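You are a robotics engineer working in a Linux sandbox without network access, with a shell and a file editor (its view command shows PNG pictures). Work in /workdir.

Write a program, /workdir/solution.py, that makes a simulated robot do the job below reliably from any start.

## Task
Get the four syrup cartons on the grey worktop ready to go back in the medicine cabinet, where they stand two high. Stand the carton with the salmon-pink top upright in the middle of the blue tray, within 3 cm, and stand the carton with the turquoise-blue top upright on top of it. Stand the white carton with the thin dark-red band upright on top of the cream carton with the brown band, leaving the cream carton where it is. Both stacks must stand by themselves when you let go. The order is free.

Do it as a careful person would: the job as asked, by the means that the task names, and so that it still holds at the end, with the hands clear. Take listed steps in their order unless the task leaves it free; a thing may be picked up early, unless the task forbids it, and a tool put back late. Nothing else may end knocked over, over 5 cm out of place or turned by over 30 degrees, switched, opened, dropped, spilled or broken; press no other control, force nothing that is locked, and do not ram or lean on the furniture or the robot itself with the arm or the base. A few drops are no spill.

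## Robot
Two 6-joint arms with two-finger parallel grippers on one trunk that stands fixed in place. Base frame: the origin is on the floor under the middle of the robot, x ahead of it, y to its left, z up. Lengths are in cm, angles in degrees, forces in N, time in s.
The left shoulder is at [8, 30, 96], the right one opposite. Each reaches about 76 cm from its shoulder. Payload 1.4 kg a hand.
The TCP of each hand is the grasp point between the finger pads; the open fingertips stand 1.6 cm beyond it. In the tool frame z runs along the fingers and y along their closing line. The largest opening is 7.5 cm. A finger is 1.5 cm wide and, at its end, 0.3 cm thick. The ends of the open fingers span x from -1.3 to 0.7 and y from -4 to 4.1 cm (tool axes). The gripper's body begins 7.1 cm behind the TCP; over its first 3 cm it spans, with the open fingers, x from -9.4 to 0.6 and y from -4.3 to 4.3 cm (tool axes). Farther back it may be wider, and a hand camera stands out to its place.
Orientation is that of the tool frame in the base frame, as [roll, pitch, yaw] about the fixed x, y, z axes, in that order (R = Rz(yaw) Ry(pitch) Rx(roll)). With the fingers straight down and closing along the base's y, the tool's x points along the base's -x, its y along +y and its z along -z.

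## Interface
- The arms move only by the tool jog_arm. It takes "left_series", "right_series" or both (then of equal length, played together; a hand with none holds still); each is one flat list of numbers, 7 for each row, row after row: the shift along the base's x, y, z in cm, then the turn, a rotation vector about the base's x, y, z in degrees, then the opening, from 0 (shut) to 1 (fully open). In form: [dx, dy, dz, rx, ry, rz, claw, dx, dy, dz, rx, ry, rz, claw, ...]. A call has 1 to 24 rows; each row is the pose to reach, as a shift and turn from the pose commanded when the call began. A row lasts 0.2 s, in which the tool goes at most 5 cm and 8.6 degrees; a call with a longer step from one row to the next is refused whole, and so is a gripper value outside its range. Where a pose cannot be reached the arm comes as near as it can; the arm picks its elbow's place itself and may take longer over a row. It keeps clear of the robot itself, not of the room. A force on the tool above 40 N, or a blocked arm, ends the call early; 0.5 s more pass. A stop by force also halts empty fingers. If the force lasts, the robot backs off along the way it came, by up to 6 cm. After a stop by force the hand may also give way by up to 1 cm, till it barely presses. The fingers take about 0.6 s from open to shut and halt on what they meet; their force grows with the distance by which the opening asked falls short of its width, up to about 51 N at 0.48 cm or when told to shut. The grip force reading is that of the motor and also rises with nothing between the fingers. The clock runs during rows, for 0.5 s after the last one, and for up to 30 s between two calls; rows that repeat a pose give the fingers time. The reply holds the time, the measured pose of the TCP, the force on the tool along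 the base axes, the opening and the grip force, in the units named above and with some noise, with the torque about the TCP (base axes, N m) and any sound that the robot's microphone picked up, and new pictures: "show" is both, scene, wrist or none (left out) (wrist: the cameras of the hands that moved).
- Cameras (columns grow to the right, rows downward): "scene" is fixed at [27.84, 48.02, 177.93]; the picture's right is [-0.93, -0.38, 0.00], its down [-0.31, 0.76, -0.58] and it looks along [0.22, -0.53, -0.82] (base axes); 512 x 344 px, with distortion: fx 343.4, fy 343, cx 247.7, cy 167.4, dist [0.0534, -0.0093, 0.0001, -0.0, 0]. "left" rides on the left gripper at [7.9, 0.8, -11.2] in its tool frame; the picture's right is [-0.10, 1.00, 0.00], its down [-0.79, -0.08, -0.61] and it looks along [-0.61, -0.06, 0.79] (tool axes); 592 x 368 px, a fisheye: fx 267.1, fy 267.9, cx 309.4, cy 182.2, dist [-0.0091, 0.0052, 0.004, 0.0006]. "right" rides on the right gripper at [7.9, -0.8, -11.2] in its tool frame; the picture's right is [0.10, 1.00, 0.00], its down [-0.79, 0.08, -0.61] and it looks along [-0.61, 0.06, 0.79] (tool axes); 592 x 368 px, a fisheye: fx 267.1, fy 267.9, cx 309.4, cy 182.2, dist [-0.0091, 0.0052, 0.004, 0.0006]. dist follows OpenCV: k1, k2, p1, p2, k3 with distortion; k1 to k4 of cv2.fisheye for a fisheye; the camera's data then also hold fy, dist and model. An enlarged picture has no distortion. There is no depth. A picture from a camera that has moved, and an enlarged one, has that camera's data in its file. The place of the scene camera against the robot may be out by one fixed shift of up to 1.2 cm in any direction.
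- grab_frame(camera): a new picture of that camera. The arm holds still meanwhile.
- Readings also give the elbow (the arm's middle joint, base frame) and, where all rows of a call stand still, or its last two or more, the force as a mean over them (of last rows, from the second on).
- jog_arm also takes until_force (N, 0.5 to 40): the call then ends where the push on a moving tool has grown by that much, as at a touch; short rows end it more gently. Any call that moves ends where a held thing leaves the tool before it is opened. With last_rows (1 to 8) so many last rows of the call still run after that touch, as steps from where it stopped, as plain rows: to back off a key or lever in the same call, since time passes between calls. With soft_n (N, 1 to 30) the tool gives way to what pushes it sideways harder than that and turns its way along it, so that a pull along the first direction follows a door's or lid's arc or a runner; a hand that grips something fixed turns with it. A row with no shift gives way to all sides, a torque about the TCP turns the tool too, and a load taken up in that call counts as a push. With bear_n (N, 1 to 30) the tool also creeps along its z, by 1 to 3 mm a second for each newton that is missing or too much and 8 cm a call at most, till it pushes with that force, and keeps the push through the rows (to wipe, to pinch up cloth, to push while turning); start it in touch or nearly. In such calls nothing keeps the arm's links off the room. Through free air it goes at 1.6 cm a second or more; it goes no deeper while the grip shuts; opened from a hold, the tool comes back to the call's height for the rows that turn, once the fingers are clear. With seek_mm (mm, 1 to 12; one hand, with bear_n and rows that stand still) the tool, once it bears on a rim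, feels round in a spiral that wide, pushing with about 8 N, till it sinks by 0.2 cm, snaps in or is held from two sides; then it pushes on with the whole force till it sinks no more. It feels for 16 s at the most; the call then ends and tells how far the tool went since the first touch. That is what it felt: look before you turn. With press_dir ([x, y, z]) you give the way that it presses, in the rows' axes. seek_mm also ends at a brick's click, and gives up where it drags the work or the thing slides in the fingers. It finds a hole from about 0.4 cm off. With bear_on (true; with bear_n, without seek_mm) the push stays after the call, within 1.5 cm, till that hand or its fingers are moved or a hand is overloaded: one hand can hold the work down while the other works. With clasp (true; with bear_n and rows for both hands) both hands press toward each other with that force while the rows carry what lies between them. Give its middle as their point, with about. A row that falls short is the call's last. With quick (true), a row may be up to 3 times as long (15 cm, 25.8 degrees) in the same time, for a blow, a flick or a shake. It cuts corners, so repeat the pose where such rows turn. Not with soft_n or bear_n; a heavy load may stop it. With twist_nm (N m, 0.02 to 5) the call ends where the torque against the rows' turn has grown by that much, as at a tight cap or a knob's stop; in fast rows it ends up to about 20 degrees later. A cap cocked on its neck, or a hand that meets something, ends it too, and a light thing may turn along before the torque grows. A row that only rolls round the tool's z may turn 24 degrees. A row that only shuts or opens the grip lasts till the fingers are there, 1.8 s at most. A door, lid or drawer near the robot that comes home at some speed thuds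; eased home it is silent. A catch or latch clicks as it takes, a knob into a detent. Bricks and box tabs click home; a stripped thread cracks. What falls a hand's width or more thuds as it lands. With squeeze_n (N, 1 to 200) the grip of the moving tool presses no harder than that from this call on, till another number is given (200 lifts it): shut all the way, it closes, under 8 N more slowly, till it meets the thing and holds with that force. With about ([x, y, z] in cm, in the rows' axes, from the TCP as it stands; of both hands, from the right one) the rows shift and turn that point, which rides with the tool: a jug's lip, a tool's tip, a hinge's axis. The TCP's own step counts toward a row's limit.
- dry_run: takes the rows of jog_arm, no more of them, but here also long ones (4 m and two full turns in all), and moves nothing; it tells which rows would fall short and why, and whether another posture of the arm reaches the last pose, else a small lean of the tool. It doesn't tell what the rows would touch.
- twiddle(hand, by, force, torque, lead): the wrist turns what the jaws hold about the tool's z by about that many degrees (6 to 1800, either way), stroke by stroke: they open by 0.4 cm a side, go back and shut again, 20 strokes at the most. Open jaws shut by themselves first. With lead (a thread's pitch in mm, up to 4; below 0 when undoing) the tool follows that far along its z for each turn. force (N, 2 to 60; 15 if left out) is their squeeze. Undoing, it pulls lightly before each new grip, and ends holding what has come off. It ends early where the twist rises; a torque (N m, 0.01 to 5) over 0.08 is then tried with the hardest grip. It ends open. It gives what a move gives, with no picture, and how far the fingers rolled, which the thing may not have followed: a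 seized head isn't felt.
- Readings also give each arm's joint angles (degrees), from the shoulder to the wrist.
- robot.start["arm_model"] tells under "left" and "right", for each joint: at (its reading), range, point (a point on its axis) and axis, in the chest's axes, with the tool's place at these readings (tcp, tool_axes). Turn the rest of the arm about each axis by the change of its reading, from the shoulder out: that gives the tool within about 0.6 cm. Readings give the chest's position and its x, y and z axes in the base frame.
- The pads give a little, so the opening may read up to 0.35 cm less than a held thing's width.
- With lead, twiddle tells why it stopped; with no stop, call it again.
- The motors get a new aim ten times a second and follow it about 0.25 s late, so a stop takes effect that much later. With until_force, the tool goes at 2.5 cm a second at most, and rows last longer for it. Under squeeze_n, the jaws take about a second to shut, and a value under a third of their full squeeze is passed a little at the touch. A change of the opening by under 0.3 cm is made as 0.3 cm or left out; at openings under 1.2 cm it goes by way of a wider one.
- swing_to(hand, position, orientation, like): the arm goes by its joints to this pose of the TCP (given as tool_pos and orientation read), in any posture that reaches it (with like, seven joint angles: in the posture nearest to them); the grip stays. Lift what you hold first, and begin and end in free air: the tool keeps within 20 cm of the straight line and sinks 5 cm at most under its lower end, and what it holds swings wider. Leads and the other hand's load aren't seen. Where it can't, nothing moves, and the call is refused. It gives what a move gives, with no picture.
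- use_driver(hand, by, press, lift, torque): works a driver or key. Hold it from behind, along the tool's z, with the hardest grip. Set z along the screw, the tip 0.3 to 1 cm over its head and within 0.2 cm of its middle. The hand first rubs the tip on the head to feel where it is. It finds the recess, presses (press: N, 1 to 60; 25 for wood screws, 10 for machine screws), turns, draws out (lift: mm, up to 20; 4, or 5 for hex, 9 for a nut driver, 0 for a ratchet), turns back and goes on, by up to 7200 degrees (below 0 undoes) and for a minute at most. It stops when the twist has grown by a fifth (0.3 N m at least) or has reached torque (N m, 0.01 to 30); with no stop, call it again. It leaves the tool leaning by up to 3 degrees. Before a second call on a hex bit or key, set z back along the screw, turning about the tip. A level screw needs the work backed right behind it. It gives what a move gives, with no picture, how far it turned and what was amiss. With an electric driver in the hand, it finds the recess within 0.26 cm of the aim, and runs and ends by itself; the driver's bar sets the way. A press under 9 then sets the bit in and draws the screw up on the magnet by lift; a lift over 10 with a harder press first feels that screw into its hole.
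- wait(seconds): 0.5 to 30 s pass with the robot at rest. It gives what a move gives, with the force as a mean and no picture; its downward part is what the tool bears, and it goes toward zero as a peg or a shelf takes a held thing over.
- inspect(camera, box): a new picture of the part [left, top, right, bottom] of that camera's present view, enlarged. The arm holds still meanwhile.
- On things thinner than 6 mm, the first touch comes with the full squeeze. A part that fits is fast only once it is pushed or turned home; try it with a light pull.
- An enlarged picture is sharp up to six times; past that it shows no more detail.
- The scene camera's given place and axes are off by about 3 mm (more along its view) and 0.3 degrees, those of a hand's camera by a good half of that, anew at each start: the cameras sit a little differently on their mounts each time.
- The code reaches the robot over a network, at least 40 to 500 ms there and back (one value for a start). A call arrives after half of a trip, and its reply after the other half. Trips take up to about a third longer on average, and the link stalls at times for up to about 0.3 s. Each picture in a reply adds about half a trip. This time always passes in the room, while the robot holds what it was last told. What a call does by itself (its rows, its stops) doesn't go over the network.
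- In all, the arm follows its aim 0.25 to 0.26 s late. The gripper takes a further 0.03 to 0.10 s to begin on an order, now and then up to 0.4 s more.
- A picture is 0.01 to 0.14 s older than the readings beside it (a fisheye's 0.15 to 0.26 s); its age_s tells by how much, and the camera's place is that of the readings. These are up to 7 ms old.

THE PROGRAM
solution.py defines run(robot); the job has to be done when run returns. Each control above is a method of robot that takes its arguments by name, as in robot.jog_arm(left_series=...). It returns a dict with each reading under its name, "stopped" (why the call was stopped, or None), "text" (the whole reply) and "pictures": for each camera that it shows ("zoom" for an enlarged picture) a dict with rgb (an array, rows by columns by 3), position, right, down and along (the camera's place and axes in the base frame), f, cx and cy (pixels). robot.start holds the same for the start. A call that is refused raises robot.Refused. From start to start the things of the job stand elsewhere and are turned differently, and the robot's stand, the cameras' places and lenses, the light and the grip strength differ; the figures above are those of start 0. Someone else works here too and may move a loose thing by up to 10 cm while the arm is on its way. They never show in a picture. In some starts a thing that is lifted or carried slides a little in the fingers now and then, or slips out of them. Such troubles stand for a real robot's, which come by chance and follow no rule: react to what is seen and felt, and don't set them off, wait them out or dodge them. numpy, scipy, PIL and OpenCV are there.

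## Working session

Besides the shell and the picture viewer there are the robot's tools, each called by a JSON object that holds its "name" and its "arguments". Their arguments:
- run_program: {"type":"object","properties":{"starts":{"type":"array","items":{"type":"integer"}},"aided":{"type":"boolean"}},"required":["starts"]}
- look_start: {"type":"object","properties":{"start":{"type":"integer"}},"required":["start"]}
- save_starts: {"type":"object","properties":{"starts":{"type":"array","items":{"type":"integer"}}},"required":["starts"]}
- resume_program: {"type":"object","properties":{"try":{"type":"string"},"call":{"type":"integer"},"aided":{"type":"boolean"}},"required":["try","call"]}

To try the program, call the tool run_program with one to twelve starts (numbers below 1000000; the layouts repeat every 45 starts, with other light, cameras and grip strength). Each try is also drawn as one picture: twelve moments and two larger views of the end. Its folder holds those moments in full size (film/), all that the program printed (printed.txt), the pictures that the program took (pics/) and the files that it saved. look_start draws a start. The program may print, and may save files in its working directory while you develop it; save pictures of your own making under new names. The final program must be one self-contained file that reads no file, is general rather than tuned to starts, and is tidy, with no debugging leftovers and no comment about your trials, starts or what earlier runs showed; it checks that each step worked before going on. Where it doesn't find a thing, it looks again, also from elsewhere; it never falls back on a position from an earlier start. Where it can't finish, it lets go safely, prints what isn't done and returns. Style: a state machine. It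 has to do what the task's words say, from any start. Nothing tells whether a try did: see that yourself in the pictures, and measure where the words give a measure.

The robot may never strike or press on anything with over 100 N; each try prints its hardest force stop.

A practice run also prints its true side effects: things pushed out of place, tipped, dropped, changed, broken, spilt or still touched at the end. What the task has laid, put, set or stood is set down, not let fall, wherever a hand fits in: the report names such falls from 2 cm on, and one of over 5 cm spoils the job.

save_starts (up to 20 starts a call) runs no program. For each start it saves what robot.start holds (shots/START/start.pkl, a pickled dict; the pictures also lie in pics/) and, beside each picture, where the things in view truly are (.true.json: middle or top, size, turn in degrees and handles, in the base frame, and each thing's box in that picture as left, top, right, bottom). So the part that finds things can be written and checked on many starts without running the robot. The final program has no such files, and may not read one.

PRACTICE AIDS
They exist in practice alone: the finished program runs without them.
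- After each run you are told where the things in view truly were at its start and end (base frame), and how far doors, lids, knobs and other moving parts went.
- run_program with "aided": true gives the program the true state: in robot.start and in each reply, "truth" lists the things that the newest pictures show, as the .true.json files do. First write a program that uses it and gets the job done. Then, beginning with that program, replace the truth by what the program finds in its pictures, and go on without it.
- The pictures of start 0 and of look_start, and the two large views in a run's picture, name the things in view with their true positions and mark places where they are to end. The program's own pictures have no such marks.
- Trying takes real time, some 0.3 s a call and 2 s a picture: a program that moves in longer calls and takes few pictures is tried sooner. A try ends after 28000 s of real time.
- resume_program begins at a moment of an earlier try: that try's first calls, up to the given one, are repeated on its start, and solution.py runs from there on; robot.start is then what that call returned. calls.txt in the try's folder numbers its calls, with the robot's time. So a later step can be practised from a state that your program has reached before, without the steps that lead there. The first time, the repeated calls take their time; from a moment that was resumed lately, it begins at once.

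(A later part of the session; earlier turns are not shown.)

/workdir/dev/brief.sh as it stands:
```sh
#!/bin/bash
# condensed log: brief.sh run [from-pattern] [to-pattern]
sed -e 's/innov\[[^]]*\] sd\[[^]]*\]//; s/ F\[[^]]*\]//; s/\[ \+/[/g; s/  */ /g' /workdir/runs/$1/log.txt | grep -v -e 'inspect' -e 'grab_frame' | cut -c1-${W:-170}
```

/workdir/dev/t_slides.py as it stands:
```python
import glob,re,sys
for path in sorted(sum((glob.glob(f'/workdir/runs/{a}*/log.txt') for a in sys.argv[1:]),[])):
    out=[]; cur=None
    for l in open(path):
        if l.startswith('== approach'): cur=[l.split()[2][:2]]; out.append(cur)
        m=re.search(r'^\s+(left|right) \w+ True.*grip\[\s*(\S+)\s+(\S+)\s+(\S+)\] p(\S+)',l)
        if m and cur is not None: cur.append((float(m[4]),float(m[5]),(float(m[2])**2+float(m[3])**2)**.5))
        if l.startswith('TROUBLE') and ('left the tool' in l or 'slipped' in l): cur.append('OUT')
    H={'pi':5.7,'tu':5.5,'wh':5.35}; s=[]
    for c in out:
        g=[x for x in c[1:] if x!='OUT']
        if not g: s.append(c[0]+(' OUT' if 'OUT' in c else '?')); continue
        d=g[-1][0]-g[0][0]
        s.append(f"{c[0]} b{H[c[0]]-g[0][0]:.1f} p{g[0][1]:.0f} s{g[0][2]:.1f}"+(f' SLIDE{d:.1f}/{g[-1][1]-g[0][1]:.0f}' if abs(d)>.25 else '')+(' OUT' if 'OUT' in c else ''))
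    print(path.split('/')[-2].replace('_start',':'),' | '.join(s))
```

{"name": "run_program", "arguments": {"starts": [181,182,192,193,194,195,196,197,198,199,200,201], "aided": true}}

```text
start 181: the program ran to its end; ended at 204 s after 142 calls; force stops 0; side effects: none; picture: runs/024_start181/film.png
truly, at the start (base frame, cm): vitamin C syrup carton middle [57.3, -12.4, 92.7], turned 67.0 degrees; blue stock tray top [82.8, -17.7, 87.3], turned 171.0 degrees; multivitamin carton middle [64.7, -36.3, 92.5], turned -48.0 degrees; allergy syrup carton middle [53.8, 16.1, 92.3], turned -104.0 degrees; cough syrup carton middle [59.2, -3.6, 92.3], turned 62.0 degrees; top supply chest drawer middle [64.2, -10.0, 74.4], slid to 0.0 (shut 0.0, open 44.5); second supply chest drawer middle [64.2, -10.0, 60.9], slid to 0.0 (shut 0.0, open 44.5); blue stock tray middle [82.8, -17.7, 89.5], turned 171.0 degrees
truly, at the end (base frame, cm): vitamin C syrup carton middle [81.9, -17.8, 93.1], turned 9.0 degrees; blue stock tray top [82.8, -17.7, 87.3], turned 171.0 degrees; multivitamin carton middle [81.7, -17.7, 104.3], turned 9.0 degrees; allergy syrup carton middle [59.2, -3.9, 103.0], turned -118.0 degrees; cough syrup carton middle [59.2, -3.6, 92.3], turned 62.0 degrees
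truly, parts that move: top supply chest drawer slides from 0 (shut) to 445 (open) mm: 0 at the start, 0 to 0 on the way, 0 at the end; second supply chest drawer slides from 0 (shut) to 445 (open) mm: 0 at the start, 0 to 0 on the way, 0 at the end
Both stacks stand.

start 182: the program ran to its end; ended at 247 s after 183 calls; force stops 0; side effects: none; picture: runs/024_start182/film.png
truly, at the start (base frame, cm): vitamin C syrup carton middle [54.4, -8.5, 92.7], turned -132.0 degrees; blue stock tray top [76.9, 2.3, 87.3], turned 21.0 degrees; multivitamin carton middle [65.7, -21.8, 92.5], turned -180.0 degrees; allergy syrup carton middle [55.0, 13.0, 92.3], turned -69.0 degrees; cough syrup carton middle [56.9, 5.6, 92.3], turned -79.0 degrees; top supply chest drawer middle [74.2, -5.0, 74.4], slid to 0.0 (shut 0.0, open 44.5)
truly, at the end (base frame, cm): vitamin C syrup carton middle [75.5, 2.5, 93.1], turned -155.0 degrees; blue stock tray top [76.9, 2.3, 87.3], turned 21.0 degrees; multivitamin carton middle [75.1, 2.3, 104.3], turned -155.0 degrees; allergy syrup carton middle [57.4, 5.2, 103.0], turned 11.0 degrees; cough syrup carton middle [56.9, 5.6, 92.3], turned -79.0 degrees
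truly, parts that move: top supply chest drawer slides from 0 (shut) to 445 (open) mm: 0 at the start, 0 to 0 on the way, 0 at the end; second supply chest drawer slides from 0 (shut) to 445 (open) mm: 0 at the start, 0 to 0 on the way, 0 at the end
Both stacks stand.

start 192: the program ran to its end; ended at 356 s after 180 calls; force stops 0; side effects: none; picture: runs/024_start192/film.png
truly, at the start (base frame, cm): vitamin C syrup carton middle [52.6, 2.4, 92.7], turned 30.0 degrees; blue stock tray top [79.6, 6.1, 87.3], turned -180.0 degrees; multivitamin carton middle [50.6, -12.7, 92.5], turned -89.0 degrees; allergy syrup carton middle [54.3, 12.5, 92.3], turned 15.0 degrees; cough syrup carton middle [44.4, 1.1, 92.3], turned 90.0 degrees; top supply chest drawer middle [64.2, -5.0, 74.4], slid to 0.0 (shut 0.0, open 44.5); second supply chest drawer middle [64.2, -5.0, 60.9], slid to 0.0 (shut 0.0, open 44.5)
truly, at the end (base frame, cm): vitamin C syrup carton middle [77.9, 6.1, 93.1], turned 72.0 degrees; blue stock tray top [79.6, 6.1, 87.3], turned -180.0 degrees; multivitamin carton middle [77.6, 6.2, 104.3], turned -108.0 degrees; allergy syrup carton middle [44.5, 1.2, 103.0], turned 1.0 degrees; cough syrup carton middle [44.4, 1.1, 92.3], turned 90.0 degrees
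truly, parts that move: top supply chest drawer slides from 0 (shut) to 445 (open) mm: 0 at the start, 0 to 0 on the way, 0 at the end; second supply chest drawer slides from 0 (shut) to 445 (open) mm: 0 at the start, 0 to 0 on the way, 0 at the end
Both stacks stand.

start 193: the program ran to its end; ended at 237 s after 179 calls; force stops 0; side effects: none; picture: runs/024_start193/film.png
truly, at the start (base frame, cm): vitamin C syrup carton middle [52.5, -17.4, 92.7], turned -99.0 degrees; blue stock tray top [73.2, -7.5, 87.3], turned -179.0 degrees; multivitamin carton middle [47.2, -25.1, 92.5], turned -67.0 degrees; allergy syrup carton middle [68.0, 18.8, 92.3], turned -18.0 degrees; cough syrup carton middle [58.4, 2.7, 92.3], turned -15.0 degrees; top supply chest drawer middle [54.2, -5.0, 74.4], slid to 0.0 (shut 0.0, open 44.5); second supply chest drawer middle [54.2, -5.0, 60.9], slid to 0.0 (shut 0.0, open 44.5)
truly, at the end (base frame, cm): vitamin C syrup carton middle [73.0, -7.4, 93.1], turned -73.0 degrees; blue stock tray top [73.2, -7.5, 87.3], turned -179.0 degrees; multivitamin carton middle [73.0, -7.3, 104.3], turned -72.0 degrees; allergy syrup carton middle [58.6, 2.5, 103.0], turned -15.0 degrees; cough syrup carton middle [58.4, 2.7, 92.3], turned -15.0 degrees
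truly, parts that move: top supply chest drawer slides from 0 (shut) to 445 (open) mm: 0 at the start, 0 to 0 on the way, 0 at the end; second supply chest drawer slides from 0 (shut) to 445 (open) mm: 0 at the start, 0 to 0 on the way, 0 at the end
Setback: the right arm stopped: stopped in row 4 (right hand): the held thing left the tool; the commanded pose is now the measured one.
Setback: the right arm stopped: stopped in row 6 (right hand): the held thing left the tool; the commanded pose is now the measured one.
Both stacks stand.

start 194: the program ran to its end; ended at 207 s after 163 calls; force stops 0; side effects: none; picture: runs/024_start194/film.png
truly, at the start (base frame, cm): vitamin C syrup carton middle [52.8, -31.9, 92.7], turned -140.0 degrees; blue stock tray top [71.0, -15.1, 87.3], turned 17.0 degrees; multivitamin carton middle [44.4, -27.0, 92.5], turned 178.0 degrees; allergy syrup carton middle [52.2, 12.9, 92.3], turned -43.0 degrees; cough syrup carton middle [49.5, -13.4, 92.3], turned -25.0 degrees; blue stock tray middle [71.0, -15.1, 89.5], turned 17.0 degrees; top supply chest drawer middle [64.2, -5.0, 74.4], slid to 0.0 (shut 0.0, open 44.5)
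truly, at the end (base frame, cm): vitamin C syrup carton middle [71.6, -15.1, 93.1], turned -167.0 degrees; blue stock tray top [71.0, -15.1, 87.3], turned 17.0 degrees; multivitamin carton middle [71.9, -15.1, 104.3], turned -168.0 degrees; allergy syrup carton middle [49.8, -13.8, 103.0], turned -25.0 degrees; cough syrup carton middle [49.5, -13.4, 92.3], turned -25.0 degrees
truly, parts that move: top supply chest drawer slides from 0 (shut) to 445 (open) mm: 0 at the start, 0 to 0 on the way, 0 at the end; second supply chest drawer slides from 0 (shut) to 445 (open) mm: 0 at the start, 0 to 0 on the way, 0 at the end
Setback: the right arm stopped: stopped in row 6 (right hand): the held thing left the tool; the commanded pose is now the measured one.
Both stacks stand.

start 195: the program ran to its end; ended at 235 s after 141 calls; force stops 0; side effects: none; picture: runs/024_start195/film.png
truly, at the start (base frame, cm): vitamin C syrup carton middle [48.9, -13.5, 92.7], turned 84.0 degrees; blue stock tray top [81.1, -9.0, 87.3], turned -59.0 degrees; multivitamin carton middle [51.3, -33.2, 92.5], turned 172.0 degrees; allergy syrup carton middle [61.8, 15.3, 92.3], turned 29.0 degrees; cough syrup carton middle [49.2, 1.1, 92.3], turned -36.0 degrees
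truly, at the end (base frame, cm): vitamin C syrup carton middle [79.1, -9.6, 93.1], turned 106.0 degrees; blue stock tray top [81.1, -9.0, 87.3], turned -59.0 degrees; multivitamin carton middle [78.6, -9.5, 104.3], turned -164.0 degrees; allergy syrup carton middle [49.2, 0.9, 103.0], turned -36.0 degrees; cough syrup carton middle [49.2, 1.1, 92.3], turned -36.0 degrees
truly, parts that move: top supply chest drawer slides from 0 (shut) to 445 (open) mm: 0 at the start, 0 to 0 on the way, 0 at the end; second supply chest drawer slides from 0 (shut) to 445 (open) mm: 0 at the start, 0 to 0 on the way, 0 at the end
Both stacks stand.

start 196: the program ran to its end; ended at 440 s after 265 calls; force stops 0; side effects: none; picture: runs/024_start196/film.png
truly, at the start (base frame, cm): vitamin C syrup carton middle [47.5, -6.4, 92.7], turned -86.0 degrees; blue stock tray top [71.4, -8.0, 87.3], turned 180.0 degrees; multivitamin carton middle [47.8, -14.3, 92.5], turned -15.0 degrees; allergy syrup carton middle [49.8, 15.0, 92.3], turned 105.0 degrees; cough syrup carton middle [45.2, 1.4, 92.3], turned 32.0 degrees; top supply chest drawer middle [54.2, -5.0, 74.4], slid to 0.0 (shut 0.0, open 44.5); second supply chest drawer middle [54.2, -5.0, 60.9], slid to 0.0 (shut 0.0, open 44.5)
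truly, at the end (base frame, cm): vitamin C syrup carton middle [72.9, -7.4, 93.1], turned -158.0 degrees; blue stock tray top [71.6, -7.9, 87.3], turned 180.0 degrees; multivitamin carton middle [73.0, -7.7, 104.3], turned 22.0 degrees; allergy syrup carton middle [45.4, 1.2, 103.0], turned 123.0 degrees; cough syrup carton middle [45.2, 1.4, 92.3], turned 32.0 degrees
truly, parts that move: top supply chest drawer slides from 0 (shut) to 445 (open) mm: 0 at the start, 0 to 0 on the way, 0 at the end; second supply chest drawer slides from 0 (shut) to 445 (open) mm: 0 at the start, 0 to 0 on the way, 0 at the end
Setback: the right arm stopped: stopped in row 6 (right hand): the held thing left the tool; the commanded pose is now the measured one.
Setback: no longer in place: pink.
Both stacks stand.

start 197: the program ran to its end; ended at 210 s after 140 calls; force stops 0; side effects: none; picture: runs/024_start197/film.png
truly, at the start (base frame, cm): vitamin C syrup carton middle [51.9, -3.2, 92.7], turned 14.0 degrees; blue stock tray top [75.0, -6.4, 87.3], turned 31.0 degrees; multivitamin carton middle [54.2, -25.1, 92.5], turned 21.0 degrees; allergy syrup carton middle [48.7, 19.5, 92.3], turned -87.0 degrees; cough syrup carton middle [50.5, 6.3, 92.3], turned -3.0 degrees; top supply chest drawer middle [69.2, -5.0, 74.4], slid to 0.0 (shut 0.0, open 44.5); blue stock tray middle [75.0, -6.4, 89.5], turned 31.0 degrees
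truly, at the end (base frame, cm): vitamin C syrup carton middle [74.2, -6.5, 93.1], turned 17.0 degrees; blue stock tray top [75.0, -6.4, 87.3], turned 31.0 degrees; multivitamin carton middle [74.2, -6.4, 104.3], turned 18.0 degrees; allergy syrup carton middle [50.6, 6.2, 103.0], turned -93.0 degrees; cough syrup carton middle [50.5, 6.3, 92.3], turned -3.0 degrees
truly, parts that move: top supply chest drawer slides from 0 (shut) to 445 (open) mm: 0 at the start, 0 to 0 on the way, 0 at the end
Both stacks stand.

start 198: the program ran to its end; ended at 214 s after 138 calls; force stops 0; side effects: none; picture: runs/024_start198/film.png
truly, at the start (base frame, cm): vitamin C syrup carton middle [49.3, -18.0, 92.7], turned 126.0 degrees; blue stock tray top [80.4, -10.0, 87.3], turned 180.0 degrees; multivitamin carton middle [75.2, -29.8, 92.5], turned 87.0 degrees; allergy syrup carton middle [51.6, -1.8, 92.3], turned 16.0 degrees; cough syrup carton middle [62.8, 2.3, 92.3], turned -139.0 degrees; top supply chest drawer middle [59.2, -10.0, 74.4], slid to 0.0 (shut 0.0, open 44.5); second supply chest drawer middle [59.2, -10.0, 60.9], slid to 0.0 (shut 0.0, open 44.5)
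truly, at the end (base frame, cm): vitamin C syrup carton middle [79.0, -10.4, 93.1], turned 105.0 degrees; blue stock tray top [80.4, -10.0, 87.3], turned 180.0 degrees; multivitamin carton middle [78.8, -10.3, 104.3], turned 105.0 degrees; allergy syrup carton middle [63.4, 2.6, 103.0], turned 41.0 degrees; cough syrup carton middle [62.8, 2.3, 92.3], turned -139.0 degrees
truly, parts that move: top supply chest drawer slides from 0 (shut) to 445 (open) mm: 0 at the start, 0 to 0 on the way, 0 at the end; second supply chest drawer slides from 0 (shut) to 445 (open) mm: 0 at the start, 0 to 0 on the way, 0 at the end
Both stacks stand.

start 199: the program ran to its end; ended at 206 s after 140 calls; force stops 0; side effects: none; picture: runs/024_start199/film.png
truly, at the start (base frame, cm): vitamin C syrup carton middle [45.0, -17.8, 92.7], turned -147.0 degrees; blue stock tray top [74.2, -0.7, 87.3], turned -148.0 degrees; multivitamin carton middle [50.6, -29.0, 92.5], turned 43.0 degrees; allergy syrup carton middle [52.8, 12.2, 92.3], turned 60.0 degrees; cough syrup carton middle [44.5, -2.4, 92.3], turned -94.0 degrees; top supply chest drawer middle [64.2, -5.0, 74.4], slid to 0.0 (shut 0.0, open 44.5)
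truly, at the end (base frame, cm): vitamin C syrup carton middle [73.5, -0.8, 93.1], turned -157.0 degrees; blue stock tray top [74.3, -0.7, 87.3], turned -148.0 degrees; multivitamin carton middle [73.7, -0.9, 104.3], turned 65.0 degrees; allergy syrup carton middle [44.6, -2.4, 103.0], turned 85.0 degrees; cough syrup carton middle [44.5, -2.4, 92.3], turned -95.0 degrees
truly, parts that move: top supply chest drawer slides from 0 (shut) to 445 (open) mm: 0 at the start, 0 to 0 on the way, 0 at the end; second supply chest drawer slides from 0 (shut) to 445 (open) mm: 0 at the start, 0 to 0 on the way, 0 at the end
Both stacks stand.

start 200: the program ran to its end; ended at 210 s after 145 calls; force stops 0; side effects: none; picture: runs/024_start200/film.png
truly, at the start (base frame, cm): vitamin C syrup carton middle [44.9, -13.2, 92.7], turned -146.0 degrees; blue stock tray top [71.3, -12.5, 87.3], turned 176.0 degrees; multivitamin carton middle [55.1, -17.2, 92.5], turned -109.0 degrees; allergy syrup carton middle [62.8, 11.6, 92.3], turned -101.0 degrees; cough syrup carton middle [53.6, -10.3, 92.3], turned -2.0 degrees; blue stock tray middle [71.3, -12.5, 89.5], turned 176.0 degrees; top supply chest drawer middle [64.2, -5.0, 74.4], slid to 0.0 (shut 0.0, open 44.5); second supply chest drawer middle [64.2, -5.0, 60.9], slid to 0.0 (shut 0.0, open 44.5)
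truly, at the end (base frame, cm): vitamin C syrup carton middle [71.6, -12.8, 93.1], turned -141.0 degrees; blue stock tray top [71.4, -12.5, 87.3], turned 175.0 degrees; multivitamin carton middle [71.5, -12.9, 104.3], turned -153.0 degrees; allergy syrup carton middle [53.0, -10.7, 103.0], turned -92.0 degrees; cough syrup carton middle [53.6, -10.3, 92.3], turned -2.0 degrees
truly, parts that move: top supply chest drawer slides from 0 (shut) to 445 (open) mm: 0 at the start, 0 to 0 on the way, 0 at the end; second supply chest drawer slides from 0 (shut) to 445 (open) mm: 0 at the start, 0 to 0 on the way, 0 at the end
Setback: the right arm refused a move: row 1 steps farther than a row can; nothing moved.
Both stacks stand.

start 201: the program ran to its end; ended at 201 s after 151 calls; force stops 0; side effects: none; picture: runs/024_start201/film.png
truly, at the start (base frame, cm): vitamin C syrup carton middle [53.3, -12.3, 92.7], turned 9.0 degrees; blue stock tray top [77.1, -12.6, 87.3], turned 91.0 degrees; multivitamin carton middle [60.7, -30.8, 92.5], turned -54.0 degrees; allergy syrup carton middle [61.2, 18.3, 92.3], turned 161.0 degrees; cough syrup carton middle [52.1, -3.5, 92.3], turned -148.0 degrees; top supply chest drawer middle [69.2, -5.0, 74.4], slid to 0.0 (shut 0.0, open 44.5); blue stock tray middle [77.1, -12.6, 89.5], turned 91.0 degrees
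truly, at the end (base frame, cm): vitamin C syrup carton middle [76.1, -12.9, 93.1], turned 1.0 degrees; blue stock tray top [77.3, -12.5, 87.3], turned 91.0 degrees; multivitamin carton middle [76.4, -12.9, 104.3], turned -76.0 degrees; allergy syrup carton middle [52.4, -3.8, 103.0], turned 121.0 degrees; cough syrup carton middle [52.1, -3.5, 92.3], turned -148.0 degrees
truly, parts that move: top supply chest drawer slides from 0 (shut) to 445 (open) mm: 0 at the start, 0 to 0 on the way, 0 at the end; second supply chest drawer slides from 0 (shut) to 445 (open) mm: 0 at the start, 0 to 0 on the way, 0 at the end
Both stacks stand.
```

```bash
cd /workdir/dev; python digest.py 024 | cut -c1-260; python t_slides.py 023 024 | tail -40; W=200 ./brief.sh 024_start200 | grep -v -e 'scene' -e 'tray ' | grep -B12 -A12 REFUSED
```

```text
024:181 n143 pk0.9(0.9)[-0.0  0.1] tu0.2 wh0.3 sl1.0  
024:182 n184 pk1.4(1.4)[ 0.0 -0.2] tu0.4 wh0.6 sl0.9  
024:192 n181 pk1.7(1.7)[0.0 0.1] tu0.3 wh0.1 sl1.1  
024:193 n180 pk0.2(0.2)[-0.0 -0.2] tu0.1 wh0.3 sl0.8 pink[0.3 0.1 0.1]#158-159set_ pink[-0.5 -0.1 -0.1]#164-165rele the right arm stopped: stopped i|the right arm stopped: stopped i
024:194 n164 pk0.6(0.5)[-0.1  0.0] tu0.3 wh0.5 sl1.5  the right arm stopped: stopped i
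024:195 n142 pk2.1(2.2)[-0.1 -0.1] tu0.5 wh0.2 sl0.5  
024:196 n266 pk1.4(1.7)[0.2 0.3] tu0.3 wh0.3 sl1.4 pink[0.4 0.1 0.1]#166-167set_ the right arm stopped: stopped i|no longer in place: pink
024:197 n141 pk0.8(0.7)[ 0.1 -0.2] tu0.1 wh0.1 sl1.2 pink[-0.5 -0.1 -0.1]#125-126rele 
024:198 n139 pk1.5(1.6)[-0.1  0.0] tu0.2 wh0.7 sl0.9  
024:199 n141 pk0.8(0.8)[ 0.0 -0.1] tu0.2 wh0.1 sl0.7  
024:200 n145 pk0.4(0.3)[-0.1  0.0] tu0.1 wh0.7 sl1.4  the right arm refused a move: ro
024:201 n152 pk1.3(1.4)[-0.1  0.0] tu0.3 wh0.4 sl1.3  
023:180 wh b4.7 p32 s0.3 | pi b2.6 p19 s1.6 OUT | pi b2.5 p20 s1.7 | tu b1.6 p9 s1.5 SLIDE0.5/-1
023:181 wh b1.4 p30 s1.9 SLIDE0.7/-7
023:182 wh b5.1 p43 s0.1 SLIDE0.6/1 | pi b1.5 p11 s0.4 SLIDE0.5/0 | tu b1.6 p8 s1.6
023:183 pi b4.2 p42 s0.2 SLIDE0.6/2 | wh b4.5 p42 s0.1 | tu b2.5 p15 s0.5
023:184 pi b1.9 p22 s1.0 SLIDE0.6/-1 | wh b4.4 p31 s0.1 SLIDE1.0/8 | tu b1.5 p11 s0.3 SLIDE0.5/-1
023:185 wh b5.4 p33 s0.2 | pi b2.7 p14 s0.7 | tu b1.7 p9 s1.2
023:186 pi b1.4 p19 s0.1 | wh b4.2 p42 s0.3 | tu b1.7 p9 s1.1
023:187 wh b4.6 p32 s0.2 | pi b3.4 p19 s0.2 | tu b2.7 p14 s0.6
023:188 pi b2.4 p31 s1.1 | wh b4.5 p32 s0.1 | tu b4.5 p24 s0.1
023:189 pi b2.7 p14 s0.6 | wh b4.3 p32 s0.1 | tu b1.7 p10 s1.2
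023:190 wh b3.2 p42 s0.1 SLIDE0.8/2 | pi b4.7 p33 s0.3 SLIDE0.4/1 | tu b3.4 p20 s0.3
023:191 pi b2.7 p16 s0.5 | wh b4.2 p42 s0.1 | tu b4.5 p42 s0.1 | tu b1.6 p8 s1.0
024:181 wh b4.5 p32 s0.2 | pi b1.9 p10 s0.6 SLIDE0.4/-1 | tu b1.9 p11 s1.7 SLIDE0.6/-3
024:182 wh b2.1 p55 s0.5 | wh b4.6 p32 s0.1 SLIDE1.3/1 | pi b1.5 p10 s0.6 SLIDE0.5/0 | tu b1.7 p9 s1.6 SLIDE0.3/-3
024:192 pi b1.1 p41 s0.2 | pi b2.4 p14 s0.3 | wh b4.8 p32 s0.2 | tu b2.1 p11 s1.3
024:193 wh b4.7 p32 s0.1 | pi b1.0 p19 s0.5 OUT | pi b0.0 p19 s0.5 | tu b2.7 p15 s0.2 OUT | tu b2.6 p15 s0.4 SLIDE0.6/-1
024:194 pi b3.2 p24 s0.5 | wh b4.5 p32 s0.2 | tu b1.3 p22 s0.7 OUT | tu b4.6 p25 s0.6
024:195 pi b2.6 p19 s1.6 | wh b4.2 p31 s0.2 | tu b1.6 p6 s1.5
024:196 wh b5.0 p32 s0.2 | pi OUT | pi b2.4 p33 s0.1 SLIDE0.8/-0 | tu b0.7 p25 s0.2 SLIDE0.6/-4
024:197 wh b4.1 p41 s0.1 | pi b3.7 p20 s0.1 | tu b2.5 p14 s0.1
024:198 wh b3.6 p25 s0.1 | pi b2.5 p14 s0.2 | tu b1.6 p11 s0.6
024:199 wh b4.5 p43 s0.3 | pi b2.7 p15 s0.6 | tu b1.8 p11 s0.6
024:200 wh b3.4 p25 s0.1 | pi b2.6 p32 s0.5 | tu b3.7 p20 s0.2
024:201 wh b3.9 p36 s0.3 | pi b1.7 p15 s1.8 | tu b2.1 p15 s0.2 SLIDE0.5/0
 #66 t111.9 r 6r d[-0.01 -0.00 3.50] -> [44.16 -13.14 98.28] err[-0.62 -0.18 -2.11] 3.3deg sl22.51 o4.36 g18.5 
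 #67 t113.8 r 6r d[0.63 0.17 2.11] -> [44.88 -12.98 100.22] err[0.09 -0.01 -0.17] 0.5deg sl21.87 o4.36 g18.7 
 right turquoise True q0.81/39 T err[-0.39 0.40 0.00]
 right pink True q0.70/22 grip[0.49 -0.04 3.13] p32.4 tilt0.4 low90.25 T err[-0.47 0.31 0.07] tilt=1
 right cream True q0.53/9 T err[-0.46 0.40 0.05]
 right white True q0.47/7 T err[-0.42 0.35 0.05]
== choose pink
 PLAN pi r c2 p32 s0.5 b2.6 l0 tray[70.18 -12.46] | tu r c6 p25 s0.0 b4.5 l0 pink[70.18 -12.46] 0.8s [-0.19 -0.03]
== carry pink
 route clear 2.6 top 141 0.1s
 #69 t119.3 r 21r d[-10.40 -9.71 30.45] -> [34.96 -21.70 131.50] err[0.48 0.99 0.83] 2.7deg sl0.28 o4.36 g18.7 right hand out of reach, approached as far as the arm can: row 18 (row 18: joint 4 at its
 #70 t121.0 r 21r d[-3.89 -21.30 9.78] -> [34.34 -24.83 131.84] err[3.27 18.17 -9.44] 52.5deg sl0.41 o4.36 g18.5 right hand out of reach, approached as far as the arm can: row 5 (row 5: joint 4 at its
REFUSED jog_arm row 1 steps farther than a row can; nothing moved
TROUBLE the right arm refused a move: row 1 steps farther than a row can; nothing moved
PRINT Setback: the right arm refused a move: row 1 steps farther than a row can; nothing moved.
== recover pink
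== survey pink
 left white True q0.81/39 T err[-0.43 0.35 0.05]
 left cream True q0.59/23 T err[-0.46 0.40 0.05]
 left pink True q0.73/28 grip[0.44 -0.03 3.10] p32.3 tilt13.8 low121.69 T err[-0.37 0.18 0.02] tilt=14
 left turquoise True q0.85/19 T err[-0.40 0.41 0.00]
 right pink True q0.76/24 grip[0.48 -0.07 3.15] p32.1 tilt13.8 low121.69 T err[-0.36 0.18 0.01] tilt=14
== choose pink
 PLAN pi r c2 p32 s0.5 b2.6 l0 tray[70.16 -12.45] | tu r c6 p20 s0.0 b3.5 l0 pink[70.16 -12.45] 0.6s [-0.23 0.05]
== carry pink
```

```bash
cd /workdir/dev; W=200 ./brief.sh 024_start196 | grep -e PLAN -e TROUBLE -e identify -e '^==' | uniq | cut -c1-180
```

```text
== clear_view 
== survey 
 identify scene pink at[47.80 13.20 92.70] tilt0 False q0.14/5 q0.03/1 q0.15/5 q0.18/7 
 identify scene pink at[49.00 -6.00 92.70] tilt0 False q0.19/6 q0.03/1 q0.39/13 q0.01/1 
 identify scene pink at[47.40 -9.20 92.70] tilt0 False q0.10/4 q0.10/3 q0.18/6 q0.38/13 
 identify scene pink at[48.60 -2.40 92.70] tilt0 False q0.01/0 q0.01/1 q0.01/1 q0.02/1 
 identify scene pink at[51.40 12.40 92.70] tilt0 False q0.15/5 q0.17/6 q0.14/5 q0.03/1 
 identify scene pink at[45.40 -4.40 92.70] tilt0 False q0.40/14 q0.02/1 q0.04/1 q0.01/1 
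 identify scene turquoise at[47.40 -14.40 92.50] tilt0 True q0.85/40 q0.06/2 q0.12/5 q0.06/2 T err[-0.23 0.15 -0.00]
 identify scene white at[49.40 15.20 92.35] tilt0 True q0.83/30 q0.53/18 q0.64/23 q0.02/1 T err[-0.20 -0.20 0.05]
 identify scene cream at[45.00 1.60 92.35] tilt0 False q0.41/20 q0.12/5 q0.31/13 q0.03/1 
 identify scene cream at[45.00 -2.00 92.35] tilt0 False q0.17/7 q0.08/3 q0.15/6 q0.09/4 
 identify scene cream at[65.40 9.60 92.35] tilt0 False q0.11/3 q0.03/1 q0.14/3 q0.02/1 
 identify scene cream at[71.40 9.20 92.35] tilt0 False q0.02/1 q0.02/1 q0.13/3 q0.02/0 
 identify scene cream at[81.00 9.20 92.35] tilt0 False q0.07/2 q0.06/2 q0.14/3 q0.04/1 
 identify scene cream at[75.00 9.20 92.35] tilt0 False q0.02/1 q0.02/0 q0.08/2 q0.03/1 
 identify scene cream at[47.80 -4.80 92.35] tilt0 False q0.16/3 q0.12/2 q0.15/3 q0.01/1 
 identify scene cream at[59.80 9.20 92.35] tilt0 False q0.09/4 q0.11/4 q0.09/3 q0.02/1 
 identify left pink at[47.80 -6.80 92.70] tilt0 True q0.50/25 q0.11/5 q0.11/5 q0.06/2 T err[0.24 -0.15 0.00]
 identify left cream at[45.00 1.20 92.35] tilt0 True q0.83/30 q0.62/23 q0.02/1 q0.62/23 T err[0.13 -0.19 0.05]
== choose 
 PLAN wh r c1 p32 s0.0 b4.5 l0 cream[45.17 1.31] | pi r c14 p25 s0.0 b1.5 l0 tray[71.15 -8.15] | tu r c4 p20 s0.6 b3.5 l0 pink[71.15 -8.15] 5.5s [0.09 0.10]
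== approach white
== grasp white
== choose white
 PLAN wh r c0 p32 s0.2 b5.0 l0 cream[45.08 1.16] | pi r c13 p25 s0.0 b1.5 l0 tray[71.19 -8.24] | tu r c4 p20 s0.6 b3.5 l0 pink[71.19 -8.24] 1.7s [0.04 0.06]
== carry white
== set_down white
== release white
== choose white
 PLAN pi r c13 p25 s0.0 b1.5 l0 tray[71.22 -8.28] | tu r c4 p20 s0.6 b3.5 l0 pink[71.22 -8.28] 1.4s [0.05 0.03]
== approach pink
== grasp pink
TROUBLE the right arm stopped: stopped in row 6 (right hand): the held thing left the tool; the commanded pose is now the measured one
== recover pink
== survey pink
 identify scene pink at[48.60 -6.40 92.70] tilt0 False q0.35/7 q0.04/1 q0.76/7 q0.36/1 
 identify scene pink at[47.00 -2.40 92.70] tilt0 False q0.06/1 q0.02/0 q0.02/0 q0.07/2 
 identify scene pink at[47.65 -14.46 103.69] tilt0 False q0.09/1 q0.01/0 q0.01/0 q0.01/0 
 identify scene cream at[81.00 9.20 92.35] tilt0 False q0.09/3 q0.02/0 q0.13/3 q0.01/0 
 identify scene cream at[72.60 9.20 92.35] tilt0 False q0.11/3 q0.02/1 q0.13/3 q0.01/0 
 identify scene cream at[47.65 -14.46 103.34] tilt0 False q0.09/1 q0.01/0 q0.03/1 q0.01/0 
 identify scene cream at[65.80 9.20 92.35] tilt0 False q0.02/1 q0.01/0 q0.06/2 q0.02/1 
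 identify scene cream at[60.20 9.20 92.35] tilt0 False q0.09/3 q0.02/1 q0.09/3 q0.03/1 
 identify scene cream at[48.20 -4.00 92.35] tilt0 False q0.05/1 q0.05/1 q0.05/1 q0.03/0 
 identify left pink at[40.60 -2.00 92.70] tilt0 False q0.02/1 q0.01/0 q0.04/1 q0.02/1 
 identify left pink at[40.60 2.00 92.70] tilt0 False q0.05/2 q0.02/1 q0.04/2 q0.06/3 
 identify left pink at[44.20 -5.60 92.70] tilt0 True q0.07/2 q0.05/2 q0.04/2 q0.50/22 T err[-0.02 -0.25 0.00]
 identify left cream at[42.60 -0.40 92.35] tilt0 True q0.69/22 q0.83/26 q0.69/22 q0.02/1 T err[-0.00 -0.32 0.05]
== choose pink
 PLAN pi r c11 p32 s0.0 b2.5 l0 tray[70.27 -8.62] | tu r c2 p20 s0.0 b3.5 l0 pink[70.27 -8.62] 1.4s [0.06 -0.06]
== approach pink
== grasp pink
== choose pink
 PLAN pi r c3 p33 s0.1 b2.4 l4 tray[70.85 -8.43] | tu r c4 p20 s0.6 b3.5 l0 pink[71.23 -8.31] 0.6s [0.07 0.04]
== carry pink
== set_down pink
== release pink
== choose pink
 PLAN tu r c5 p25 s0.6 b4.5 l4 pink[71.30 -8.07] 0.1s [0.10 -0.05]
== approach turquoise
== grasp turquoise
== choose turquoise
 PLAN tu r c10 p25 s0.2 b0.7 l8 pink[70.92 -8.16] 0.0s [0.14 -0.17]
== carry turquoise
== set_down turquoise
TROUBLE no longer in place: pink
== recover turquoise
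== survey turquoise
 identify scene pink at[46.60 -5.20 92.70] tilt0 False q0.02/1 q0.03/1 q0.04/2 q0.03/1 
 identify left pink at[58.60 4.00 92.70] tilt0 False q0.04/2 q0.04/2 q0.03/1 q0.02/1 
 identify left pink at[75.00 -9.20 92.70] tilt0 False q0.07/3 q0.55/27 q0.41/16 q0.09/4 GATED
 identify left pink at[78.20 -13.20 92.70] tilt0 False q0.09/2 q0.05/1 q0.11/3 q0.10/2 
 identify left pink at[45.00 1.27 103.41] tilt0 False q0.53/18 q0.39/13 q0.53/18 q0.16/8 GATED
 identify left pink at[41.80 3.60 92.70] tilt0 False q0.08/3 q0.12/4 q0.03/2 q0.11/4 
== look_closer turquoise
 identify scene pink at[46.60 -5.20 92.70] tilt0 False q0.04/1 q0.03/1 q0.02/1 q0.04/1 
 identify scene pink at[51.80 6.80 89.20] tilt90 False q0.01/0 q0.01/0 q0.02/1 q0.02/1 q0.01/1 q0.01/0 q0.02/1 q0.01/1 
 identify scene pink at[38.20 2.80 89.20] tilt90 False q0.02/1 q0.02/1 q0.02/1 q0.01/0 q0.01/0 q0.01/1 q0.01/1 q0.01/0 
 identify scene pink at[43.80 12.40 89.20] tilt90 False q0.01/0 q0.00/0 q0.01/0 q0.00/0 q0.14/0 q0.00/0 q0.02/0 q0.10/0 
 identify scene pink at[47.40 10.40 89.20] tilt90 False q0.02/0 q0.02/0 q0.02/1 q0.02/0 q0.01/0 q0.01/0 q0.02/0 q0.01/0 
 identify scene pink at[47.80 -4.40 89.20] tilt90 False q0.03/1 q0.02/1 q0.03/1 q0.02/1 q0.02/1 q0.02/1 q0.01/0 q0.03/1 
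 identify scene pink at[41.80 8.00 89.20] tilt90 False q0.03/0 q0.03/0 q0.02/0 q0.00/0 q0.07/0 q0.01/0 q0.01/0 q0.00/0 
 identify scene pink at[51.00 -1.60 89.20] tilt90 False q0.02/1 q0.02/1 q0.02/1 q0.02/1 q0.02/1 q0.02/1 q0.01/0 q0.02/1 
 identify scene pink at[51.00 2.00 89.20] tilt90 False q0.01/0 q0.01/1 q0.01/1 q0.01/1 q0.01/0 q0.02/1 q0.01/1 q0.01/0 
 identify scene pink at[51.80 6.40 89.20] tilt90 False q0.01/0 q0.01/0 q0.01/1 q0.01/1 q0.02/1 q0.01/0 q0.01/1 q0.01/0 
 identify scene pink at[39.00 4.80 89.20] tilt90 False q0.02/0 q0.02/1 q0.01/0 q0.02/0 q0.01/0 q0.01/0 q0.01/0 q0.01/0 
 identify scene pink at[39.40 1.20 89.20] tilt90 False q0.02/1 q0.02/1 q0.01/0 q0.02/1 q0.01/1 q0.01/0 q0.01/1 q0.02/1 
 identify scene pink at[41.80 11.20 89.20] tilt90 False q0.01/0 q0.01/0 q0.01/0 q0.03/0 q0.01/0 q0.02/0 q0.03/0 q0.09/0 
 identify scene pink at[47.40 10.40 89.20] tilt90 False q0.02/0 q0.01/0 q0.02/1 q0.01/0 q0.01/1 q0.01/0 q0.02/1 q0.01/0 
 identify scene pink at[46.60 -5.20 92.70] tilt0 False q0.02/1 q0.04/1 q0.02/1 q0.03/1 
 identify scene pink at[47.80 -4.40 89.20] tilt90 False q0.03/1 q0.02/1 q0.03/1 q0.02/0 q0.02/1 q0.01/0 q0.01/0 q0.02/1 
 identify scene pink at[51.80 -0.80 89.20] tilt90 False q0.03/1 q0.02/1 q0.01/0 q0.03/1 q0.02/1 q0.01/1 q0.01/1 q0.02/1 
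 identify scene pink at[51.80 6.40 89.20] tilt90 False q0.02/1 q0.01/1 q0.01/1 q0.01/0 q0.02/1 q0.01/0 q0.02/1 q0.01/0 
 identify scene pink at[38.20 2.80 89.20] tilt90 False q0.02/1 q0.02/1 q0.02/1 q0.02/1 q0.01/0 q0.01/1 q0.00/0 q0.01/0 
 identify scene pink at[41.80 11.20 89.20] tilt90 False q0.01/0 q0.03/0 q0.02/0 q0.02/0 q0.01/0 q0.00/0 q0.03/0 q0.03/0 
 identify scene pink at[47.80 -4.80 89.20] tilt90 False q0.03/1 q0.03/1 q0.05/1 q0.02/1 q0.02/1 q0.01/0 q0.02/1 q0.01/0 
 identify scene pink at[46.60 12.40 89.20] tilt90 False q0.01/0 q0.01/0 q0.01/0 q0.01/0 q0.09/0 q0.00/0 q0.02/0 q0.14/1 
 identify scene pink at[49.00 9.20 89.20] tilt90 False q0.00/0 q0.01/1 q0.02/1 q0.02/0 q0.01/1 q0.02/1 q0.01/0 q0.01/0 
 identify scene pink at[47.40 -5.20 92.70] tilt0 False q0.02/1 q0.03/1 q0.04/2 q0.04/1 
 identify scene pink at[51.80 -0.80 89.20] tilt90 False q0.03/1 q0.03/2 q0.01/1 q0.03/1 q0.02/1 q0.02/1 q0.01/0 q0.02/1 
 identify scene pink at[73.00 -7.60 89.20] tilt90 False q0.02/0 q0.02/0 q0.02/1 q0.01/0 q0.01/0 q0.01/0 q0.01/0 q0.01/0 
 identify scene pink at[81.40 11.20 89.20] tilt90 False q0.08/2 q0.00/0 q0.01/0 q0.01/0 q0.01/0 q0.01/0 q0.03/1 q0.00/0 
 identify scene pink at[77.00 14.40 89.20] tilt90 False q0.01/0 q0.01/0 q0.01/0 q0.00/0 q0.02/0 q0.03/0 q0.01/0 q0.01/0 
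 identify scene pink at[75.00 11.20 89.20] tilt90 False q0.02/0 q0.01/0 q0.02/0 q0.01/0 q0.02/0 q0.08/0 q0.00/0 q0.02/0 
 identify scene pink at[74.60 0.80 89.20] tilt90 False q0.03/1 q0.04/1 q0.00/0 q0.11/2 q0.01/0 q0.00/0 q0.06/1 q0.01/0 
 identify scene pink at[77.80 8.80 89.20] tilt90 False q0.02/0 q0.01/0 q0.01/0 q0.03/0 q0.01/0 q0.04/1 q0.01/0 q0.01/0 
 identify scene pink at[92.60 10.80 89.20] tilt90 False q0.00/0 q0.01/1 q0.01/0 q0.01/1 q0.00/0 q0.00/0 q0.00/0 q0.00/0 
 identify scene pink at[50.20 10.40 89.20] tilt90 False q0.02/0 q0.01/1 q0.01/0 q0.01/0 q0.01/1 q0.02/1 q0.01/1 q0.01/1 
 identify scene pink at[51.80 6.00 89.20] tilt90 False q0.01/0 q0.02/1 q0.01/0 q0.01/0 q0.01/0 q0.01/0 q0.01/0 q0.02/1 
 identify scene pink at[49.80 -2.40 89.20] tilt90 False q0.04/1 q0.02/1 q0.01/1 q0.02/1 q0.02/1 q0.02/1 q0.01/0 q0.01/0 
 identify scene pink at[46.20 12.40 89.20] tilt90 False q0.05/0 q0.01/0 q0.00/0 q0.02/0 q0.01/0 q0.11/0 q0.13/0 q0.15/0 
 identify scene pink at[60.20 -26.40 92.70] tilt0 False q0.02/0 q0.01/0 q0.01/0 q0.01/0 
 identify scene pink at[73.40 -7.20 89.20] tilt90 False q0.02/1 q0.02/0 q0.02/1 q0.02/0 q0.01/0 q0.00/0 q0.02/1 q0.01/1 
 identify scene pink at[48.60 -2.80 92.70] tilt0 False q0.03/1 q0.03/1 q0.02/1 q0.03/1 
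 identify scene pink at[71.80 -7.20 92.70] tilt0 True q0.54/19 q0.59/21 q0.37/14 q0.21/9 T err[-0.19 -0.13 -0.00]
== choose turquoise
 PLAN tu r c11 p23 s0.2 b0.2 l8 pink[71.70 -7.93] 0.0s [0.15 -0.17]
== carry turquoise
== set_down turquoise
== release turquoise
== choose turquoise
== verify turquoise
== report turquoise
```

```bash
cd /workdir/dev; for a in "196 160 170" "193 152 166" "197 112 127"; do set -- $a; echo "--- $1"; grep -v -e ' white ' -e ' cream ' -e 'tray ' -e inspect -e grab_frame ../runs/024_start$1/log.txt | sed -e 's/innov\[[^]]*\] sd\[[^]]*\]//; s/\[ \+/[/g; s/  */ /g' | awk -v a=$2 -v b=$3 '/^ #[0-9]+/{n=substr($1,2)+0} n>=a&&n<=b' | cut -c1-170 | head -24; done; cat ../runs/02[34]*/log.txt | grep -A1 '== carry' | grep route | awk '{print $5}' | sort -n | tr '\n' ' '
```

```text
--- 196
 #160 t274.9 r 3r d[0.63 0.29 -0.97] -> [68.57 -9.29 111.29] err[-0.14 -0.08 -0.43] 0.7deg sl1.90 F[-7.30 -2.60 -5.10] o4.48 g16.4 
 #161 t276.7 r 3r d[0.75 0.30 -0.51] -> [69.61 -9.01 111.16] err[0.29 -0.02 0.38] 0.8deg sl1.49 F[9.50 2.80 3.60] o4.48 g16.7 
 #162 t278.2 r 3r d[0.09 0.13 -0.50] -> [69.62 -8.77 110.90] err[-0.08 0.11 0.24] 0.3deg sl1.52 F[2.60 1.10 0.60] o4.48 g16.4 
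 #163 t279.7 r 3r d[0.21 0.01 -0.50] -> [69.71 -8.89 110.47] err[-0.12 -0.13 0.07] 0.2deg sl1.51 F[-5.60 -1.90 -2.30] o4.48 g16.2 
 #164 t281.2 r 3r d[0.35 0.16 -0.50] -> [70.00 -8.76 110.26] err[-0.06 -0.03 0.29] 0.3deg sl1.45 F[1.80 1.30 0.70] o4.48 g16.2 
 #165 t282.8 r 3r d[0.25 0.11 -0.50] -> [70.19 -8.66 110.22] err[-0.06 -0.01 0.46] 0.7deg sl1.47 F[-8.40 -3.00 -3.30] o4.48 g17.0 
 #166 t284.3 r 3r d[0.00 0.00 -0.50] -> [70.40 -8.56 110.37] err[0.21 0.10 0.65] 0.9deg sl1.51 F[1.70 0.70 3.60] o4.48 g16.2 
 #167 t285.8 r 3r d[0.00 0.00 -0.50] -> [70.84 -8.43 110.58] err[0.44 0.13 0.71] 2.0deg sl1.69 F[6.00 1.40 4.00] o4.48 g16.6 
 #168 t287.3 r 3r d[0.00 0.00 -0.50] -> [70.97 -8.39 110.64] err[0.13 0.04 0.56] 1.0deg sl1.88 F[6.60 2.00 3.50] o4.48 g16.6 
 #169 t288.8 r 3r d[0.00 0.00 -0.50] -> [71.02 -8.40 110.63] err[0.05 -0.01 0.49] 0.7deg sl2.08 F[6.80 1.80 4.70] o4.48 g16.5 
 right turquoise True q0.04/1 q0.78/20 grip[0.11 0.14 5.30] p23.7 tilt12.6 low99.14 T err[-0.23 0.03 0.02] tilt=12
 scene pink False q0.08/3 q0.08/3 T err[-1.06 -0.39 -0.20] tilt=8
 scene turquoise True q0.80/26 grip[0.06 0.14 5.31] p23.3 tilt12.1 low99.09 T err[-0.16 -0.01 -0.04] tilt=12
 left turquoise True q0.64/24 grip[0.06 0.15 5.31] p23.3 tilt12.1 low99.14 T err[-0.16 -0.06 0.01] tilt=12
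 left pink False q0.62/31 GATED T err[-1.06 -0.39 -0.20] tilt=8
 scene pink False q0.08/3 q0.08/3 T err[-1.06 -0.39 -0.20] tilt=8
 scene turquoise True q0.81/25 grip[0.06 0.15 5.31] p23.3 tilt12.1 low99.14 T err[-0.16 -0.06 0.01] tilt=12
 scene pink False q0.09/3 q0.09/3 T err[-1.06 -0.39 -0.20] tilt=8
 scene turquoise True q0.84/17 grip[0.06 0.15 5.31] p23.2 tilt12.0 low99.13 T err[-0.16 -0.07 0.00] tilt=12
TROUBLE no longer in place: pink
PRINT Setback: no longer in place: pink.
== recover turquoise
== survey turquoise
 scene turquoise True q0.71/22 grip[0.06 0.15 5.31] p23.3 tilt12.0 low99.13 T err[-0.17 -0.06 0.01] tilt=12
--- 193
 #152 t209.5 r 3r d[0.32 0.14 -1.00] -> [70.59 -8.23 109.89] err[-0.06 0.08 0.20] 0.2deg sl2.02 F[-7.70 -3.20 -3.30] o4.49 g16.2 
 #153 t210.7 r 3r d[0.42 0.09 -1.00] -> [70.96 -8.16 109.58] err[-0.05 -0.02 0.69] 0.7deg sl2.03 F[-0.60 0.20 -0.20] o4.49 g16.3 
 #154 t211.9 r 3r d[0.28 0.08 -0.97] -> [71.24 -8.02 108.16] err[0.00 0.06 -0.45] 0.4deg sl2.10 F[-0.30 0.00 -0.30] o4.49 g16.2 
 #155 t213.1 r 3r d[0.49 0.13 -0.50] -> [71.75 -7.85 107.57] err[0.02 0.04 -0.09] 0.3deg sl1.84 F[-8.90 -3.70 -3.30] o4.49 g16.1 
 #156 t214.4 r 3r d[0.38 0.10 -0.50] -> [71.99 -7.78 107.25] err[-0.14 -0.03 0.18] 0.2deg sl1.79 F[-6.90 -2.20 -3.50] o4.49 g15.7 
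 #157 t215.6 r 3r d[0.35 0.09 -0.50] -> [72.45 -7.64 107.30] err[0.11 0.05 0.55] 0.8deg sl1.62 F[-3.10 -1.20 -0.10] o4.49 g16.0 
 #158 t216.8 r 3r d[0.00 0.00 -0.50] -> [72.57 -7.51 107.27] err[0.12 0.13 0.47] 0.7deg sl1.71 F[-5.40 -2.10 -1.50] o4.49 g16.5 
 #159 t218.0 r 3r d[0.00 0.00 -0.50] -> [72.88 -7.49 107.50] err[0.31 0.02 0.73] 1.8deg sl1.88 F[5.80 1.80 2.20] o4.49 g15.8 
 #160 t219.2 r 3r d[0.00 0.00 -0.50] -> [73.05 -7.40 107.59] err[0.17 0.09 0.59] 1.2deg sl2.02 F[5.20 2.00 3.10] o4.49 g16.1 
 #161 t220.6 r 3r d[0.00 0.00 -0.50] -> [73.09 -7.35 107.56] err[0.04 0.05 0.47] 0.6deg sl2.15 F[6.30 1.90 3.10] o4.49 g16.4 
 right turquoise True q0.89/34 grip[-0.16 -0.23 3.46] p13.7 tilt7.9 low99.11 T err[0.82 -0.28 0.06] tilt=8
 scene turquoise True q0.67/22 grip[-0.16 -0.23 3.46] p13.8 tilt8.0 low99.08 T err[0.83 -0.24 0.04] tilt=8
 scene pink False q0.78/16 GATED T err[0.50 -0.42 -0.09] tilt=4
 scene turquoise True q0.61/19 grip[-0.15 -0.23 3.46] p13.8 tilt8.0 low99.08 T err[0.83 -0.34 0.05] tilt=8
 scene pink True q0.61/13 T err[0.54 -0.42 -0.09] tilt=4
== release turquoise
 #165 t223.5 r 4r d[0.00 0.00 0.00] -> [73.06 -7.39 107.20] err[-0.03 -0.04 -0.36] 0.4deg sl2.22 F[4.40 1.20 2.30] o7.5 g0.0 
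 right turquoise True q0.91/34 T err[1.00 -0.28 0.01]
--- 197
 #112 t177.0 r 3r d[0.28 0.07 -1.00] -> [70.51 -7.20 114.10] err[-0.16 0.04 1.13] 1.3deg sl1.77 F[2.40 -0.20 0.60] o4.49 g16.5 
 #113 t178.6 r 3r d[0.17 -0.02 -1.00] -> [70.66 -7.11 112.93] err[-0.02 0.11 -0.17] 0.3deg sl1.75 F[4.50 1.40 0.80] o4.49 g16.7 
 #114 t179.9 r 3r d[0.52 0.07 -1.00] -> [71.07 -7.03 111.86] err[-0.11 0.01 -0.07] 0.3deg sl1.78 F[-8.10 -2.40 -3.80] o4.49 g16.6 
 #115 t181.3 r 3r d[0.70 0.17 -0.98] -> [71.81 -6.88 110.74] err[0.04 -0.02 -0.14] 0.2deg sl1.63 F[5.30 1.60 1.40] o4.49 g17.2 
 #116 t182.6 r 3r d[0.51 0.18 -0.60] -> [72.29 -6.64 110.05] err[-0.03 0.06 -0.09] 0.2deg sl1.46 F[-8.10 -1.80 -4.40] o4.49 g16.3 
 #117 t183.9 r 3r d[0.43 0.09 -0.50] -> [72.64 -6.58 109.43] err[-0.08 -0.03 -0.12] 0.2deg sl1.42 F[-9.10 -3.50 -5.50] o4.49 g16.9 
 #118 t185.2 r 3r d[0.44 0.14 -0.50] -> [73.08 -6.45 109.33] err[-0.00 -0.01 0.40] 0.5deg sl1.23 F[-2.80 -0.40 -1.20] o4.49 g16.9 
 #119 t186.5 r 3r d[0.00 0.00 -0.50] -> [73.31 -6.38 109.11] err[0.23 0.07 0.28] 0.7deg sl1.31 F[5.70 2.30 1.50] o4.49 g16.3 
 #120 t187.9 r 3r d[0.00 0.00 -0.50] -> [73.53 -6.25 109.28] err[0.22 0.13 0.67] 1.4deg sl1.40 F[8.40 3.00 2.70] o4.49 g16.5 
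 #121 t189.3 r 3r d[0.00 0.00 -0.50] -> [73.56 -6.17 109.31] err[0.03 0.08 0.53] 0.9deg sl1.57 F[8.60 2.60 2.50] o4.49 g16.6 
 right turquoise True q0.75/24 grip[0.05 -0.04 2.98] p14.3 tilt7.2 low99.03 T err[0.65 -0.96 0.08] tilt=7
 scene turquoise True q0.67/22 grip[0.04 -0.04 2.98] p14.3 tilt7.3 low99.00 T err[0.67 -0.87 0.04] tilt=7
 scene pink True q0.59/16 T err[0.39 -1.02 -0.11] tilt=3
 left pink False q0.79/25 GATED T err[0.39 -1.02 -0.10] tilt=3
 left turquoise True q0.72/14 grip[0.04 -0.04 2.98] p14.3 tilt7.3 low99.02 T err[0.67 -0.87 0.07] tilt=7
 scene turquoise True q0.60/19 grip[0.04 -0.04 2.98] p14.3 tilt7.3 low99.02 T err[0.68 -0.86 0.06] tilt=7
 scene pink True q0.28/8 q0.44/12 T err[0.42 -1.02 -0.10] tilt=3
== release turquoise
 #126 t193.7 r 4r d[0.00 0.00 0.00] -> [73.52 -6.17 108.97] err[-0.04 0.00 -0.34] 0.4deg sl1.64 F[5.20 1.90 2.20] o7.48 g0.1 
 right turquoise True q0.78/25 T err[0.66 -0.86 0.00]
104 104 105 105 105 105 105 107 107 107 107 107 108 108 108 109 109 109 109 109 109 109 109 110 110 110 110 110 110 111 111 111 111 111 111 111 111 112 112 112 112 112 112 112 112 112 112 112 112 112 112 112 112 112 112 113 113 113 113 113 113 113 113 113 113 113 113 113 113 113 113 113 114 114 114 114 114 114 114 115 115 115 115 115 115 115 115 117 118 118 121 124 125 127 133 141 
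```

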